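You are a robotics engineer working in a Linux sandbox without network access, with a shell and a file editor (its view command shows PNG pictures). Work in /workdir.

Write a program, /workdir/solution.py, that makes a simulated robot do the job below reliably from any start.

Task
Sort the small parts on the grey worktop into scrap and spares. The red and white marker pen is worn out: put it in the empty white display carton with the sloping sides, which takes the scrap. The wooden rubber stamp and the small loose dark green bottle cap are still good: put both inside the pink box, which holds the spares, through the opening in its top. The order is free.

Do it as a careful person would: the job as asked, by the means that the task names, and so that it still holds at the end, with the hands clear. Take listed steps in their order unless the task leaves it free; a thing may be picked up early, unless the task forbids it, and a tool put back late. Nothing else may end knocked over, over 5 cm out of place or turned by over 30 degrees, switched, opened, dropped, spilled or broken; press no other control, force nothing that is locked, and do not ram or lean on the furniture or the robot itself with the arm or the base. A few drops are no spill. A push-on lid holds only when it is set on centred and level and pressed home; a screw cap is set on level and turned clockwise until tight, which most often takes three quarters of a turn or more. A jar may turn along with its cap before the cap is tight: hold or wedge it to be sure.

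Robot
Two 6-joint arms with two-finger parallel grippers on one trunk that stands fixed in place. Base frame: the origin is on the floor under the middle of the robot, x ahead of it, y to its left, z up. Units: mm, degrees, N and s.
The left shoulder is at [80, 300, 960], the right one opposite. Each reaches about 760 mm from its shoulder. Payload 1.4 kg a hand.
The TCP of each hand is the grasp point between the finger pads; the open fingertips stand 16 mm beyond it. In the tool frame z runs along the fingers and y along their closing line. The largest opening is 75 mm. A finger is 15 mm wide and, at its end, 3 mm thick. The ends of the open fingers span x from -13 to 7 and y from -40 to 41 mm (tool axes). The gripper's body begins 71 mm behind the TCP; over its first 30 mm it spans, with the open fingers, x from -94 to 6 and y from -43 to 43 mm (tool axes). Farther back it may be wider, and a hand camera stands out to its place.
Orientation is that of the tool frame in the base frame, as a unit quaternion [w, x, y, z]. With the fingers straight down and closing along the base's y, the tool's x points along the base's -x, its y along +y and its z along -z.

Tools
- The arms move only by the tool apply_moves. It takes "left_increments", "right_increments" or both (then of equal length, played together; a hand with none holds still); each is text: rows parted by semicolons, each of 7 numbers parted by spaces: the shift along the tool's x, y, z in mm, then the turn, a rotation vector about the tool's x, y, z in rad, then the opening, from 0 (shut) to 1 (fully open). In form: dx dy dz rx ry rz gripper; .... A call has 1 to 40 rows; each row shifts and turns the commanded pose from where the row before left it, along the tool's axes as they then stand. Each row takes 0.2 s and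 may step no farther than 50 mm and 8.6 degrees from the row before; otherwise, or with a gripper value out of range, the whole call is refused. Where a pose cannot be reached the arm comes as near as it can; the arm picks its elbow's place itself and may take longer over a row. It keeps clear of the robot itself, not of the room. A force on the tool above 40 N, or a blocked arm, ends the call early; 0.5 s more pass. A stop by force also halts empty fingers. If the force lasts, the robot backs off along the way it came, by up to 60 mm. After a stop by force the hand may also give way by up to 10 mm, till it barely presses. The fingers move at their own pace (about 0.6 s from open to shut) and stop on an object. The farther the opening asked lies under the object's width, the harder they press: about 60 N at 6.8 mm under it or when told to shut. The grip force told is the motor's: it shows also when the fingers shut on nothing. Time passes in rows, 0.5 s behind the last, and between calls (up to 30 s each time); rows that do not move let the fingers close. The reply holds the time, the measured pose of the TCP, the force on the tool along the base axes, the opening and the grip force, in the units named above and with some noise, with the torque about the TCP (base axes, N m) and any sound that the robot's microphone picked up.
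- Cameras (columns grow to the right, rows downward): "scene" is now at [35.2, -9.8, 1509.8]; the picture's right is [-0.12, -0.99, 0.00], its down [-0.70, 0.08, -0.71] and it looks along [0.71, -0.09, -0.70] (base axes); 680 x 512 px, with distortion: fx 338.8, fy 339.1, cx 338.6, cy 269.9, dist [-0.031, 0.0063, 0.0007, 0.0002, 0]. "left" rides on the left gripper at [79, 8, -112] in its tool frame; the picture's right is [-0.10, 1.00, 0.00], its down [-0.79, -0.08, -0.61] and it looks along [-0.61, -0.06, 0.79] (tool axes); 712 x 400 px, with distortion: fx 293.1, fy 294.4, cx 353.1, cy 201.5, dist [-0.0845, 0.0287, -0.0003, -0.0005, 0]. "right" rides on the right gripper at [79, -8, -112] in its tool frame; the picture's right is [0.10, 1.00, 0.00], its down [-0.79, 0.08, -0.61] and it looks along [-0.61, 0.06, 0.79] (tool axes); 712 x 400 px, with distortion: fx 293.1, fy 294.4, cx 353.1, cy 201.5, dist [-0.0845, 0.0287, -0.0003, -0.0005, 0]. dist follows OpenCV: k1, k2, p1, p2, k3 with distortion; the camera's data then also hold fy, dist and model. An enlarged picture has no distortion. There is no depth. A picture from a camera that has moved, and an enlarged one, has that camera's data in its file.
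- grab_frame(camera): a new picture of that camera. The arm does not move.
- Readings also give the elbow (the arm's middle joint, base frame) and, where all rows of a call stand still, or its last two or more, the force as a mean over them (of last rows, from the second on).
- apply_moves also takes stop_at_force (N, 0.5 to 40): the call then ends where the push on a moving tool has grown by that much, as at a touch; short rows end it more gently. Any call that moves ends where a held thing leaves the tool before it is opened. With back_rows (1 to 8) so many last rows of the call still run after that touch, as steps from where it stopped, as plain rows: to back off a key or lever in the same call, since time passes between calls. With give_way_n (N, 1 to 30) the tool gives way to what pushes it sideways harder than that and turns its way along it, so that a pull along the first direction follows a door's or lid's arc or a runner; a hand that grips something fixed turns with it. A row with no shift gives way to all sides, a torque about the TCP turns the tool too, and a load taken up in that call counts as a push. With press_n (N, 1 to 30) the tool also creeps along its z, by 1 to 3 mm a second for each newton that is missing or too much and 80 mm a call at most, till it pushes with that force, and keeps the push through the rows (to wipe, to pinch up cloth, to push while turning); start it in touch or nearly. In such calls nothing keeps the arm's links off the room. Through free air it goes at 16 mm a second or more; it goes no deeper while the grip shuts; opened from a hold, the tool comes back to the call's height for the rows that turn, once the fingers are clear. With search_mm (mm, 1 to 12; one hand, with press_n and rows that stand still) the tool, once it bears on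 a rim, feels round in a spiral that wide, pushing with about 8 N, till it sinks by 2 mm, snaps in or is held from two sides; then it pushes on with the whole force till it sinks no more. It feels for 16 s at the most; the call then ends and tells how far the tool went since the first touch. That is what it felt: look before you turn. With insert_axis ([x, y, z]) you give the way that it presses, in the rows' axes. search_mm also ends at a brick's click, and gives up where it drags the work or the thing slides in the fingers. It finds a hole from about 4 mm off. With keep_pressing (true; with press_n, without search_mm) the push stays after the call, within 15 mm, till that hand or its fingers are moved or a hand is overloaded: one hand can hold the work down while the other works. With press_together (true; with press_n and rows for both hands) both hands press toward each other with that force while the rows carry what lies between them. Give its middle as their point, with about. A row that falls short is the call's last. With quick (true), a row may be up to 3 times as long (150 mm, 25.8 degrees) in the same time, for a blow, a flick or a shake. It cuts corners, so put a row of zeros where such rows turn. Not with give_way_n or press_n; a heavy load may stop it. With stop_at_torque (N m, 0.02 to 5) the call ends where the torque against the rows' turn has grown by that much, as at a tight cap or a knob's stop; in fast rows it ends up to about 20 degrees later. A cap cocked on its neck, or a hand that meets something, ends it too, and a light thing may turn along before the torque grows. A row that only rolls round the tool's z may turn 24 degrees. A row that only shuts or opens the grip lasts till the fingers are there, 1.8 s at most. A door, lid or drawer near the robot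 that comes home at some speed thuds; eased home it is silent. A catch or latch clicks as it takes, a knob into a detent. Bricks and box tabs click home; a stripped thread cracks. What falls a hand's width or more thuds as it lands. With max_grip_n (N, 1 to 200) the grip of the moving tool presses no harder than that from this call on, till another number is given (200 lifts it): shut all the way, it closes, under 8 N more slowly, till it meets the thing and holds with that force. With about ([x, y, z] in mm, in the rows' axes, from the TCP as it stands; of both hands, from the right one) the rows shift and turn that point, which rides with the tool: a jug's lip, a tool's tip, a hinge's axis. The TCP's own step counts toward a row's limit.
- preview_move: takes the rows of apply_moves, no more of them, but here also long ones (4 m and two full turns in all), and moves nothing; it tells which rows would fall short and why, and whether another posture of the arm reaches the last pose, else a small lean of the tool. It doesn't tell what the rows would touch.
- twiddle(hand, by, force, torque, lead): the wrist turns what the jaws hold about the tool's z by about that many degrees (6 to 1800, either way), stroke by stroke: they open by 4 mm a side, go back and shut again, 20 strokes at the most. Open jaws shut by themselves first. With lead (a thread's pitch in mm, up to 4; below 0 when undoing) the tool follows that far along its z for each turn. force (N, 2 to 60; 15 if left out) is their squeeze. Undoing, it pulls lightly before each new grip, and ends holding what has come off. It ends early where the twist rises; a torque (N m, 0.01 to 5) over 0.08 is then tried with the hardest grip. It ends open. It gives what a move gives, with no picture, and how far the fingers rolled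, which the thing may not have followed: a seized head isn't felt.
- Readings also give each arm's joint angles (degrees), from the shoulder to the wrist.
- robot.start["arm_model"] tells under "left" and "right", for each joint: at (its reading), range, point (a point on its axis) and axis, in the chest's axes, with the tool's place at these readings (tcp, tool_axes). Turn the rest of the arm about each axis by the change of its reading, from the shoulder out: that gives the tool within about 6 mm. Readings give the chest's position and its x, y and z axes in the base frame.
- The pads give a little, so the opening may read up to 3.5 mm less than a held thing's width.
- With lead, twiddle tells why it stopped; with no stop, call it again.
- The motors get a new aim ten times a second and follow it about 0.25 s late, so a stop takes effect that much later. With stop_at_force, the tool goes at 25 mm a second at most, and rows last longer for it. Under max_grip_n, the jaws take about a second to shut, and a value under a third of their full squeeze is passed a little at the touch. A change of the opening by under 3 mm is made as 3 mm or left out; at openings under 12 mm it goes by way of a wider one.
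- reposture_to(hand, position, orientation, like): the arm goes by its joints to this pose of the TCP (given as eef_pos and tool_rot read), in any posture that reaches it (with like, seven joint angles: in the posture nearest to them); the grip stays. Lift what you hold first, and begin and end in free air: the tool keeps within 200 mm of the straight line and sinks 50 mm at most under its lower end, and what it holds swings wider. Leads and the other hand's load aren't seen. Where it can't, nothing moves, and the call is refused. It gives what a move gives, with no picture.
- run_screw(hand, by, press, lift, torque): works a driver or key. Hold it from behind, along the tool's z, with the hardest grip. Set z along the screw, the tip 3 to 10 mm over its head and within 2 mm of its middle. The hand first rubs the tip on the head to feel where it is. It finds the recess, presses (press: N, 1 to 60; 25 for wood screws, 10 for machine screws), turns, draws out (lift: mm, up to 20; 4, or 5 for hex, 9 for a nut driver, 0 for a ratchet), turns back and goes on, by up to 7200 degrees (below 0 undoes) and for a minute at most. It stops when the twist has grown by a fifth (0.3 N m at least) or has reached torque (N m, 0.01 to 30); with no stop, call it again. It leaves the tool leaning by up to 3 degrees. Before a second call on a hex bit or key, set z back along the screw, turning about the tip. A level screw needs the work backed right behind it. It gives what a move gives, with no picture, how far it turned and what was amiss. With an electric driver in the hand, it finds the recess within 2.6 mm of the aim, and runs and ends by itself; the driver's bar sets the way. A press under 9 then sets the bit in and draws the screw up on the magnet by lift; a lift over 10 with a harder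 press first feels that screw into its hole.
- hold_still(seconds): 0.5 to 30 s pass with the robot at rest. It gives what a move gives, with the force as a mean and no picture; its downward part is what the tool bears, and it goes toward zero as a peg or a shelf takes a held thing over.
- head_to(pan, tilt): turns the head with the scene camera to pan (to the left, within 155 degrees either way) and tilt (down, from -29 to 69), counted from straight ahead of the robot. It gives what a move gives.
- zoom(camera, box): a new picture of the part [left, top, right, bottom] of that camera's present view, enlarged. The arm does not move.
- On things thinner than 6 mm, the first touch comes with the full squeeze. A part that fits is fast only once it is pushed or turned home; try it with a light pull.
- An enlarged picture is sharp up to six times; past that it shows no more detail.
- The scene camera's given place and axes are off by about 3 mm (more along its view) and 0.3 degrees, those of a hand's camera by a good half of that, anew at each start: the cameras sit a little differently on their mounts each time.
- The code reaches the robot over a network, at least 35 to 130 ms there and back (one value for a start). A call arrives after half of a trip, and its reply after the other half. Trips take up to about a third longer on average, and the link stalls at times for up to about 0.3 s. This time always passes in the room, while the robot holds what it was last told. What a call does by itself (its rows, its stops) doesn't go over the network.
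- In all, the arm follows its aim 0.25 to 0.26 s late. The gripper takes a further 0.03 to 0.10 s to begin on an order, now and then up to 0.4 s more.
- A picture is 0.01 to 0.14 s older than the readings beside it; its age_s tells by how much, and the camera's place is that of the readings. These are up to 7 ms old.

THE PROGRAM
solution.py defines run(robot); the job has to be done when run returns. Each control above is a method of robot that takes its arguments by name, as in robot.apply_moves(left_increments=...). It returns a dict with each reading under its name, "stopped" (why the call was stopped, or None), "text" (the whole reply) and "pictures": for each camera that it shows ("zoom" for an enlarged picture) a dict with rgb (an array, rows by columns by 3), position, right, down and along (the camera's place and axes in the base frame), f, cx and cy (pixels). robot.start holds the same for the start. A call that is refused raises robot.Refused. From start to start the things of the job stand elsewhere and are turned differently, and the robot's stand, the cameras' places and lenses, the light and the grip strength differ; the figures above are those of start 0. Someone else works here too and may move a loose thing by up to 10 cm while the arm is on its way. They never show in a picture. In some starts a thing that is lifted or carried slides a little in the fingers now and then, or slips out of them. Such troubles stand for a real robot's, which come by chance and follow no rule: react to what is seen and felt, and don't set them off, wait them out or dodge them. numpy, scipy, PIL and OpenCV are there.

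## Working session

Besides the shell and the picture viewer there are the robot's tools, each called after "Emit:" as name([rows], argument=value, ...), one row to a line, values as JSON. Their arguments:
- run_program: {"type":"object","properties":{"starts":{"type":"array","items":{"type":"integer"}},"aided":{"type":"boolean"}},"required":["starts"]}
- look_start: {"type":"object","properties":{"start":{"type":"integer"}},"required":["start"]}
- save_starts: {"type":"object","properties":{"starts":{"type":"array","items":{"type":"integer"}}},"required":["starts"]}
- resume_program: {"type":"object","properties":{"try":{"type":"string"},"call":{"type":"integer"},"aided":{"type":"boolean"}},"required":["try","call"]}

Start 0 reads:
time_s: 0.0
left_eef_pos: [306.0, 302.3, 885.0]
left_tool_rot: [0.001, 0.0, 1.0, 0.003]
left_contact_force: [-0.2, 0.1, -0.3]
left_moment: [0.01, 0.01, -0.04]
left_width: 75.0
left_grasp_force: 0.0
left_joint angles: [-0.3, 7.9, 0.0, 118.2, 53.7, 90.4, -0.3]
left_elbow: [116.1, 300.2, 1221.1]
right_eef_pos: [307.0, -300.2, 884.7]
right_tool_rot: [0.004, 0.0, 1.0, 0.003]
right_contact_force: [-0.2, -0.7, 0.6]
right_moment: [0.02, 0.03, 0.04]
right_width: 75.0
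right_grasp_force: 0.0
right_joint angles: [-0.2, 7.9, 0.0, 118.3, 53.4, 89.7, -0.2]
right_elbow: [116.2, -300.2, 1220.9]
chest position: [-0.2, 0.1, 960.1]
chest axes: [[1.0, 0.0, 0.0], [0.0, 1.0, 0.0], [0.0, 0.0, 1.0]]
head pan, tilt: [-6.9, 44.4]
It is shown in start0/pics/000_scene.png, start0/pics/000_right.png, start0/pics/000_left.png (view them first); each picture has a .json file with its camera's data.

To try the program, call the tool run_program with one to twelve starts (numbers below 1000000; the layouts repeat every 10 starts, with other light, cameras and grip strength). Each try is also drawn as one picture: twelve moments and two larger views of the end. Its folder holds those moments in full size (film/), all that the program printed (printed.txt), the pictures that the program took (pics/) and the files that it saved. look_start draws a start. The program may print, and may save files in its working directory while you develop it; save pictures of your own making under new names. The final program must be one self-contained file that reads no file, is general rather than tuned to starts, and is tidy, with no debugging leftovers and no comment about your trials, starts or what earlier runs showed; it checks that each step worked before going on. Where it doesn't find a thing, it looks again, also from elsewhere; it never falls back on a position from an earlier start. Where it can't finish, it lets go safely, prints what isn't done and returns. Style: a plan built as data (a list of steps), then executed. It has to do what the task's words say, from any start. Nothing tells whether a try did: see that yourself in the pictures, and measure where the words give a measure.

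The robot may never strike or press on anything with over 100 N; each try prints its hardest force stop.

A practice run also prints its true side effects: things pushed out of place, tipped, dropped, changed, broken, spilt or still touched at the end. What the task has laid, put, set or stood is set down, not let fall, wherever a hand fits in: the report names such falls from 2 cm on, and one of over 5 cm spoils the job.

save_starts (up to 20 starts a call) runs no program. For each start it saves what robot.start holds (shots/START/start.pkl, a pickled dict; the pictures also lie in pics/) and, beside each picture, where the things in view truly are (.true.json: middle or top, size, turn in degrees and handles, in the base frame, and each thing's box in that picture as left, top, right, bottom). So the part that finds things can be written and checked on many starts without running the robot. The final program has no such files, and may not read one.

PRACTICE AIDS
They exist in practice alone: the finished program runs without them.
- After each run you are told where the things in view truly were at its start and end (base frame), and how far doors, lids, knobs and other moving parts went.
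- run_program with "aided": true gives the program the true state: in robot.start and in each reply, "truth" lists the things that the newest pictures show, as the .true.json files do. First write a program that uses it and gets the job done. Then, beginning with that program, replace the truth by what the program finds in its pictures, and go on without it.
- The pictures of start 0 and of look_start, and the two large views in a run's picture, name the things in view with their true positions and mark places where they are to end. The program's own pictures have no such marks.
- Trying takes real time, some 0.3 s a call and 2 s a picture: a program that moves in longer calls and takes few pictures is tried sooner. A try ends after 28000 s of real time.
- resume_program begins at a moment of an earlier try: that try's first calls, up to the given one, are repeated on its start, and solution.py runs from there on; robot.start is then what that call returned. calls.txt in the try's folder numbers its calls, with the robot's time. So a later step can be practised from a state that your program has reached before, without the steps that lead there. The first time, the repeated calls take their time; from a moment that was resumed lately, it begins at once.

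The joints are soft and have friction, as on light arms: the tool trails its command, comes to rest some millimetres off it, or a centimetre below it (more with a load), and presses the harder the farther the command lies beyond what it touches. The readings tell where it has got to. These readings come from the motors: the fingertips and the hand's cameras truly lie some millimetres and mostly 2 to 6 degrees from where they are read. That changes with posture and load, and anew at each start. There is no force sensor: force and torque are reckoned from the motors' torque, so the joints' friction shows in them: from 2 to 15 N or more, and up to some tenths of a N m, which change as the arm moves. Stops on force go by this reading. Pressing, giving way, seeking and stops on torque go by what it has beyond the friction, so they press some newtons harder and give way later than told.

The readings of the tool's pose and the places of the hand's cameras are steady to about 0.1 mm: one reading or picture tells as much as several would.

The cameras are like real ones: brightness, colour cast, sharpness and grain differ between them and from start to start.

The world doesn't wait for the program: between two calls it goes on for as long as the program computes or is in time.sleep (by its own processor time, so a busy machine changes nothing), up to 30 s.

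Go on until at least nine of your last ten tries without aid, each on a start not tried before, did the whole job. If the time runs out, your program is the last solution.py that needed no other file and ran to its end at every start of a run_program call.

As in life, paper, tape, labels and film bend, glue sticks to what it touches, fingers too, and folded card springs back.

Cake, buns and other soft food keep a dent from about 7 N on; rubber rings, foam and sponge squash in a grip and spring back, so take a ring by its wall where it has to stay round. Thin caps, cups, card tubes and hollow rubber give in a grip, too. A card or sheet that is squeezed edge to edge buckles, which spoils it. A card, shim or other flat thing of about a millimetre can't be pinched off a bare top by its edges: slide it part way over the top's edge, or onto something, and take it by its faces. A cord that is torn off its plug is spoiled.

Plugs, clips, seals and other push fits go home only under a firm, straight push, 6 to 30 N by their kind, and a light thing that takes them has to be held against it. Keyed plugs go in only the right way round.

```bash
cd /workdir; ls -laR . | head -50; cat start0/pics/*.json; nproc; free -g; python3 -c "import cv2, scipy, numpy, sys; print(cv2.__version__, scipy.__version__, numpy.__version__, sys.version)"; pip list 2>/dev/null
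```

```text
.:
total 16
drwxr-xr-x  4 agent agent 4096 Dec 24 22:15 .
drwxr-xr-x 22 root  root  4096 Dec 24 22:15 ..
drwxr-xr-x  2 agent agent 4096 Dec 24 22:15 pics
drwxr-xr-x  3 agent agent 4096 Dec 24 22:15 start0

./pics:
total 8
drwxr-xr-x 2 agent agent 4096 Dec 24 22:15 .
drwxr-xr-x 4 agent agent 4096 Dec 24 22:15 ..

./start0:
total 12
drwxr-xr-x 3 agent agent 4096 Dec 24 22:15 .
drwxr-xr-x 4 agent agent 4096 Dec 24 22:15 ..
drwxr-xr-x 2 agent agent 4096 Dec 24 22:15 pics

./start0/pics:
total 1084
drwxr-xr-x 2 agent agent   4096 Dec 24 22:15 .
drwxr-xr-x 3 agent agent   4096 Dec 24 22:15 ..
-rw-r--r-- 1 agent agent    274 Jan  1  1970 000_left.json
-rw-r--r-- 1 agent agent 353551 Jan  1  1970 000_left.png
-rw-r--r-- 1 agent agent    273 Jan  1  1970 000_right.json
-rw-r--r-- 1 agent agent 343007 Jan  1  1970 000_right.png
-rw-r--r-- 1 agent agent    271 Jan  1  1970 000_scene.json
-rw-r--r-- 1 agent agent 388165 Jan  1  1970 000_scene.png
{"position": [227.0, 308.9, 997.4], "right": [0.0974, 0.9952, 0.0086], "down": [0.7855, -0.0822, 0.6134], "along": [0.6111, -0.053, -0.7898], "f": 293.1, "cx": 353.1, "cy": 201.5, "fy": 294.4, "dist": [-0.0845, 0.0287, -0.0003, -0.0005, 0], "model": "radial", "age_s": 0.12}{"position": [228.1, -308.2, 996.9], "right": [-0.0963, 0.9953, 0.0058], "down": [0.783, 0.0722, 0.6179], "along": [0.6145, 0.064, -0.7863], "f": 293.1, "cx": 353.1, "cy": 201.5, "fy": 294.4, "dist": [-0.0845, 0.0287, -0.0003, -0.0005, 0], "model": "radial", "age_s": 0.12}{"position": [35.2, -9.8, 1509.8], "right": [-0.1198, -0.9928, 0.0], "down": [-0.6951, 0.0839, -0.714], "along": [0.7089, -0.0855, -0.7001], "f": 338.8, "cx": 338.6, "cy": 269.9, "fy": 339.1, "dist": [-0.031, 0.0063, 0.0007, 0.0002, 0], "model": "radial", "age_s": 0.118}2
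               total        used        free      shared  buff/cache   available
Mem:               3           0           3           0           0           3
Swap:              0           0           0
4.12.0 1.16.1 2.3.5 3.13.15 (main, Aug  5 2026, 12:25:43) [GCC 15.3.0]
```

View /workdir/start0/pics/000_scene.png

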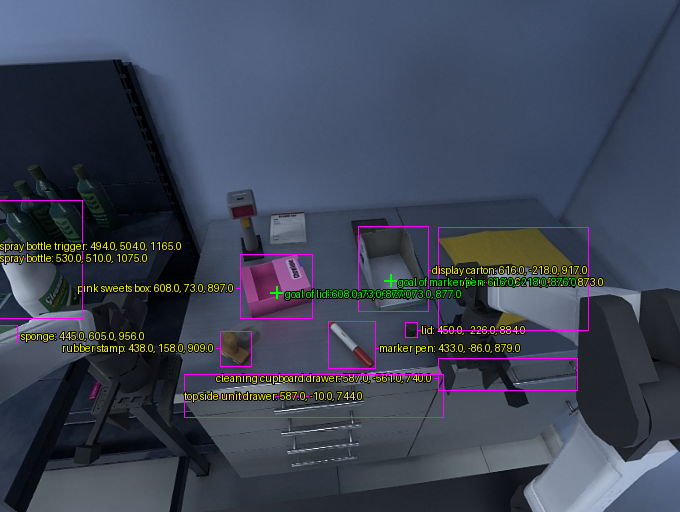

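View /workdir/start0/pics/000_right.png

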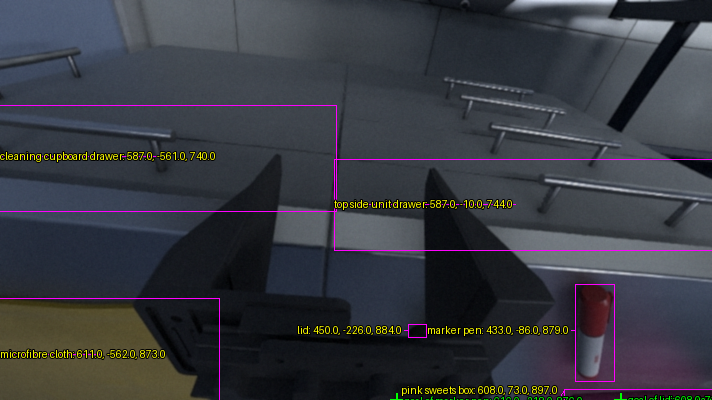

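View /workdir/start0/pics/000_left.png

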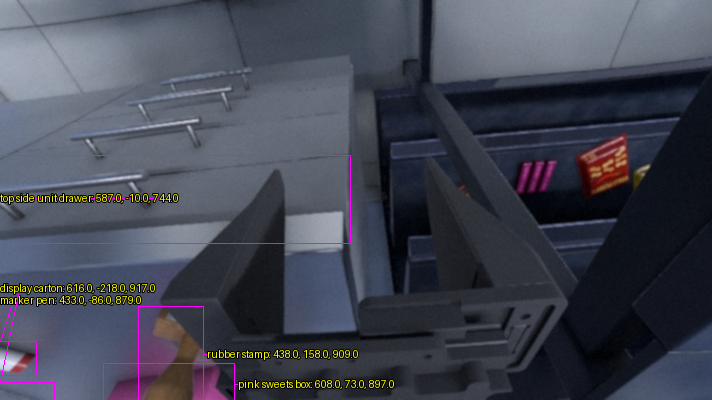

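Emit:
save_starts(starts=[0,1,2,3,4,5,6,7,8,9,10,11,12,13,14,15,16,17,18,19])

```text
shots/0: start.pkl, pics/000_scene.true.json, pics/000_right.true.json, pics/000_left.true.json
shots/1: start.pkl, pics/000_scene.true.json, pics/000_right.true.json, pics/000_left.true.json
shots/2: start.pkl, pics/000_scene.true.json, pics/000_right.true.json, pics/000_left.true.json
shots/3: start.pkl, pics/000_scene.true.json, pics/000_right.true.json, pics/000_left.true.json
shots/4: start.pkl, pics/000_scene.true.json, pics/000_right.true.json, pics/000_left.true.json
shots/5: start.pkl, pics/000_scene.true.json, pics/000_right.true.json, pics/000_left.true.json
shots/6: start.pkl, pics/000_scene.true.json, pics/000_right.true.json, pics/000_left.true.json
shots/7: start.pkl, pics/000_scene.true.json, pics/000_right.true.json, pics/000_left.true.json
shots/8: start.pkl, pics/000_scene.true.json, pics/000_right.true.json, pics/000_left.true.json
shots/9: start.pkl, pics/000_scene.true.json, pics/000_right.true.json, pics/000_left.true.json
shots/10: start.pkl, pics/000_scene.true.json, pics/000_right.true.json, pics/000_left.true.json
shots/11: start.pkl, pics/000_scene.true.json, pics/000_right.true.json, pics/000_left.true.json
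shots/12: start.pkl, pics/000_scene.true.json, pics/000_right.true.json, pics/000_left.true.json
shots/13: start.pkl, pics/000_scene.true.json, pics/000_right.true.json, pics/000_left.true.json
shots/14: start.pkl, pics/000_scene.true.json, pics/000_right.true.json, pics/000_left.true.json
shots/15: start.pkl, pics/000_scene.true.json, pics/000_right.true.json, pics/000_left.true.json
shots/16: start.pkl, pics/000_scene.true.json, pics/000_right.true.json, pics/000_left.true.json
shots/17: start.pkl, pics/000_scene.true.json, pics/000_right.true.json, pics/000_left.true.json
shots/18: start.pkl, pics/000_scene.true.json, pics/000_right.true.json, pics/000_left.true.json
shots/19: start.pkl, pics/000_scene.true.json, pics/000_right.true.json, pics/000_left.true.json
```

```bash
cd /workdir; ls shots/0 shots/0/pics; cat shots/0/pics/000_scene.true.json; echo; python3 -c "
import pickle, numpy as np
s=pickle.load(open('shots/0/start.pkl','rb'))
for k,v in s.items():
    if k=='pictures':
        for c,p in v.items():
            print(c,{a:(b.shape if a=='rgb' else b) for a,b in p.items()})
    else: print(k,repr(v))
"
```

```text
shots/0:
pics
start.pkl

shots/0/pics:
000_left.json
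000_left.png
000_left.true.json
000_right.json
000_right.png
000_right.true.json
000_scene.json
000_scene.png
000_scene.true.json
{"time_s": 0.0, "things": [{"name": "rubber stamp", "centre": [438.0, 158.0, 909.0], "size": [62.0, 32.0, 78.0], "yaw": -127.0, "tilt": 0, "foot_top_z": [870.0, 948.0], "handles": [[438.0, 158.0, 931.0]], "box": [220, 331, 251, 366]}, {"name": "pink sweets box", "centre": [608.0, 73.0, 897.0], "size": [146.0, 120.0, 55.0], "yaw": 104.0, "tilt": 0, "foot_top_z": [870.0, 925.0], "box": [240, 254, 312, 318]}, {"name": "marker pen", "centre": [433.0, -86.0, 879.0], "size": [135.0, 20.0, 18.0], "yaw": -148.0, "tilt": 0, "foot_top_z": [870.0, 888.0], "box": [328, 321, 375, 368]}, {"name": "display carton", "centre": [616.0, -218.0, 917.0], "size": [122.0, 182.0, 95.0], "yaw": -83.0, "tilt": 0, "foot_top_z": [870.0, 965.0], "box": [358, 226, 428, 311]}, {"name": "lid", "centre": [450.0, -226.0, 884.0], "size": [24.0, 24.0, 28.0], "yaw": -90.0, "tilt": 0, "foot_top_z": [870.0, 898.0], "box": [405, 322, 417, 337]}, {"name": "sponge", "centre": [445.0, 605.0, 956.0], "corners": [[494.0, 627.0, 943.0], [406.0, 642.0, 943.0], [396.0, 583.0, 957.0], [484.0, 568.0, 969.0]], "top_z": 972.0, "box": [-23, 325, 17, 343]}, {"name": "spray bottle", "centre": [530.0, 510.0, 1075.0], "size": [111.0, 58.0, 270.0], "yaw": 10.0, "tilt": 0, "foot_top_z": [940.0, 1210.0], "box": [-23, 200, 82, 318]}, {"name": "spray bottle trigger", "centre": [494.0, 504.0, 1165.0], "handles": [[487.0, 502.0, 1160.0]], "moves": "turns", "axis": [0.17, -0.98, 0.0], "pivot": [498.0, 504.0, 1188.0], "now": -0.0, "shut_open": [0.0, 20.0], "box": [-23, 233, -4, 259]}, {"name": "microfibre cloth", "centre": [611.0, -562.0, 873.0], "corners": [[777.0, -713.0, 873.0], [757.0, -391.0, 875.0], [434.0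, -404.0, 873.0], [455.0, -727.0, 874.0]], "top_z": 876.0, "own_corners": [[434.0, -404.0, 873.0], [455.0, -727.0, 874.0], [777.0, -713.0, 873.0], [757.0, -391.0, 875.0]], "lies_open": 1.0, "box": [438, 227, 588, 330]}, {"name": "cleaning cupboard drawer", "centre": [587.0, -561.0, 740.0], "handles": [[355.0, -561.0, 757.0]], "moves": "slides", "axis": [-1.0, 0.0, 0.0], "now": 0.0, "shut_open": [0.0, 445.0], "box": [438, 358, 577, 390]}, {"name": "top side unit drawer", "centre": [587.0, -10.0, 744.0], "handles": [[355.0, -10.0, 761.0]], "moves": "slides", "axis": [-1.0, 0.0, 0.0], "now": 0.0, "shut_open": [0.0, 445.0], "box": [184, 374, 443, 417]}]}
stopped None
text 'time_s: 0.0\nleft_eef_pos: [306.0, 302.3, 885.0]\nleft_tool_rot: [0.001, 0.0, 1.0, 0.003]\nleft_contact_force: [-0.2, 0.1, -0.3]\nleft_moment: [0.01, 0.01, -0.04]\nleft_width: 75.0\nleft_grasp_force: 0.0\nleft_joint angles: [-0.3, 7.9, 0.0, 118.2, 53.7, 90.4, -0.3]\nleft_elbow: [116.1, 300.2, 1221.1]\nright_eef_pos: [307.0, -300.2, 884.7]\nright_tool_rot: [0.004, 0.0, 1.0, 0.003]\nright_contact_force: [-0.2, -0.7, 0.6]\nright_moment: [0.02, 0.03, 0.04]\nright_width: 75.0\nright_grasp_force: 0.0\nright_joint angles: [-0.2, 7.9, 0.0, 118.3, 53.4, 89.7, -0.2]\nright_elbow: [116.2, -300.2, 1220.9]\nchest position: [-0.2, 0.1, 960.1]\nchest axes: [[1.0, 0.0, 0.0], [0.0, 1.0, 0.0], [0.0, 0.0, 1.0]]\nhead pan, tilt: [-6.9, 44.4]'
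time_s 0.0
left_eef_pos [306.0, 302.3, 885.0]
left_tool_rot [0.001, 0.0, 1.0, 0.003]
left_contact_force [-0.2, 0.1, -0.3]
left_moment [0.01, 0.01, -0.04]
left_width 75.0
left_grasp_force 0.0
left_joint angles [-0.3, 7.9, 0.0, 118.2, 53.7, 90.4, -0.3]
left_elbow [116.1, 300.2, 1221.1]
right_eef_pos [307.0, -300.2, 884.7]
right_tool_rot [0.004, 0.0, 1.0, 0.003]
right_contact_force [-0.2, -0.7, 0.6]
right_moment [0.02, 0.03, 0.04]
right_width 75.0
right_grasp_force 0.0
right_joint angles [-0.2, 7.9, 0.0, 118.3, 53.4, 89.7, -0.2]
right_elbow [116.2, -300.2, 1220.9]
chest position [-0.2, 0.1, 960.1]
chest axes [[1.0, 0.0, 0.0], [0.0, 1.0, 0.0], [0.0, 0.0, 1.0]]
head pan, tilt [-6.9, 44.4]
scene {'position': array([  35.2,   -9.8, 1509.8]), 'right': array([-0.1198, -0.9928,  0.    ]), 'down': array([-0.6951,  0.0839, -0.714 ]), 'along': array([ 0.7089, -0.0855, -0.7001]), 'f': 338.8, 'cx': 338.6, 'cy': 269.9, 'fy': 339.1, 'dist': array([-0.031 ,  0.0063,  0.0007,  0.0002,  0.    ]), 'model': 'radial', 'age_s': 0.118, 'rgb': (512, 680, 3)}
right {'position': array([ 228.1, -308.2,  996.9]), 'right': array([-0.0963,  0.9953,  0.0058]), 'down': array([0.783 , 0.0722, 0.6179]), 'along': array([ 0.6145,  0.064 , -0.7863]), 'f': 293.1, 'cx': 353.1, 'cy': 201.5, 'fy': 294.4, 'dist': array([-0.0845,  0.0287, -0.0003, -0.0005,  0.    ]), 'model': 'radial', 'age_s': 0.12, 'rgb': (400, 712, 3)}
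left {'position': array([227. , 308.9, 997.4]), 'right': array([0.0974, 0.9952, 0.0086]), 'down': array([ 0.7855, -0.0822,  0.6134]), 'along': array([ 0.6111, -0.053 , -0.7898]), 'f': 293.1, 'cx': 353.1, 'cy': 201.5, 'fy': 294.4, 'dist': array([-0.0845,  0.0287, -0.0003, -0.0005,  0.    ]), 'model': 'radial', 'age_s': 0.12, 'rgb': (400, 712, 3)}
arm_model {'left': {'at': [-0.27, 7.92, 0.0, 118.23, 53.73, 90.39, -0.29], 'range': [[-148.0, 173.0], [-88.0, 118.0], [0.0, 0.0], [2.0, 175.0], [-88.0, 88.0], [2.0, 178.0], [-118.0, 118.0]], 'point': [[60.0, 300.0, -40.9], [80.0, 300.1, 0.0], [80.0, 300.1, 0.0], [116.4, 300.2, 261.5], [349.6, 301.4, 165.4], [389.3, 301.6, 91.5], [349.8, 301.6, 56.1]], 'axis': [[0.0, 0.0, -1.0], [-0.0048, 1.0, 0.0], [0.0, 0.0, 0.0], [-0.0048, 1.0, 0.0], [-0.0048, 1.0, 0.0], [1.0, 0.0048, 0.0021], [-0.0021, -0.0069, 1.0]], 'slides': [False, False, False, False, False, False, False], 'tcp': [306.1, 302.5, -75.0], 'tool_axes': [[-1.0, 0.0003, -0.0021], [0.0003, 1.0, 0.0069], [0.0021, 0.0069, -1.0]]}, 'right': {'at': [-0.22, 7.92, 0.0, 118.3, 53.43, 89.72, -0.17], 'range': [[-148.0, 173.0], [-88.0, 118.0], [0.0, 0.0], [2.0, 175.0], [-88.0, 88.0], [2.0, 178.0], [-118.0, 118.0]], 'point': [[60.0, -300.0, -40.9], [80.0, -300.1, 0.0], [80.0, -300.1, 0.0], [116.4, -300.2, 261.5], [349.5, -301.1, 165.1], [389.4, -301.3, 91.4], [350.2, -300.9, 55.8]], 'axis': [[0.0, 0.0, 1.0], [0.0038, 1.0, 0.0], [0.0, 0.0, 0.0], [0.0038, 1.0, 0.0], [0.0038, 1.0, 0.0], [-1.0, 0.0038, -0.0062], [0.0062, 0.0048, -1.0]], 'slides': [False, False, False, False, False, False, False], 'tcp': [307.0, -300.3, -75.4], 'tool_axes': [[-1.0, 0.0009, -0.0062], [0.0008, 1.0, 0.0048], [0.0062, 0.0048, -1.0]]}}
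```

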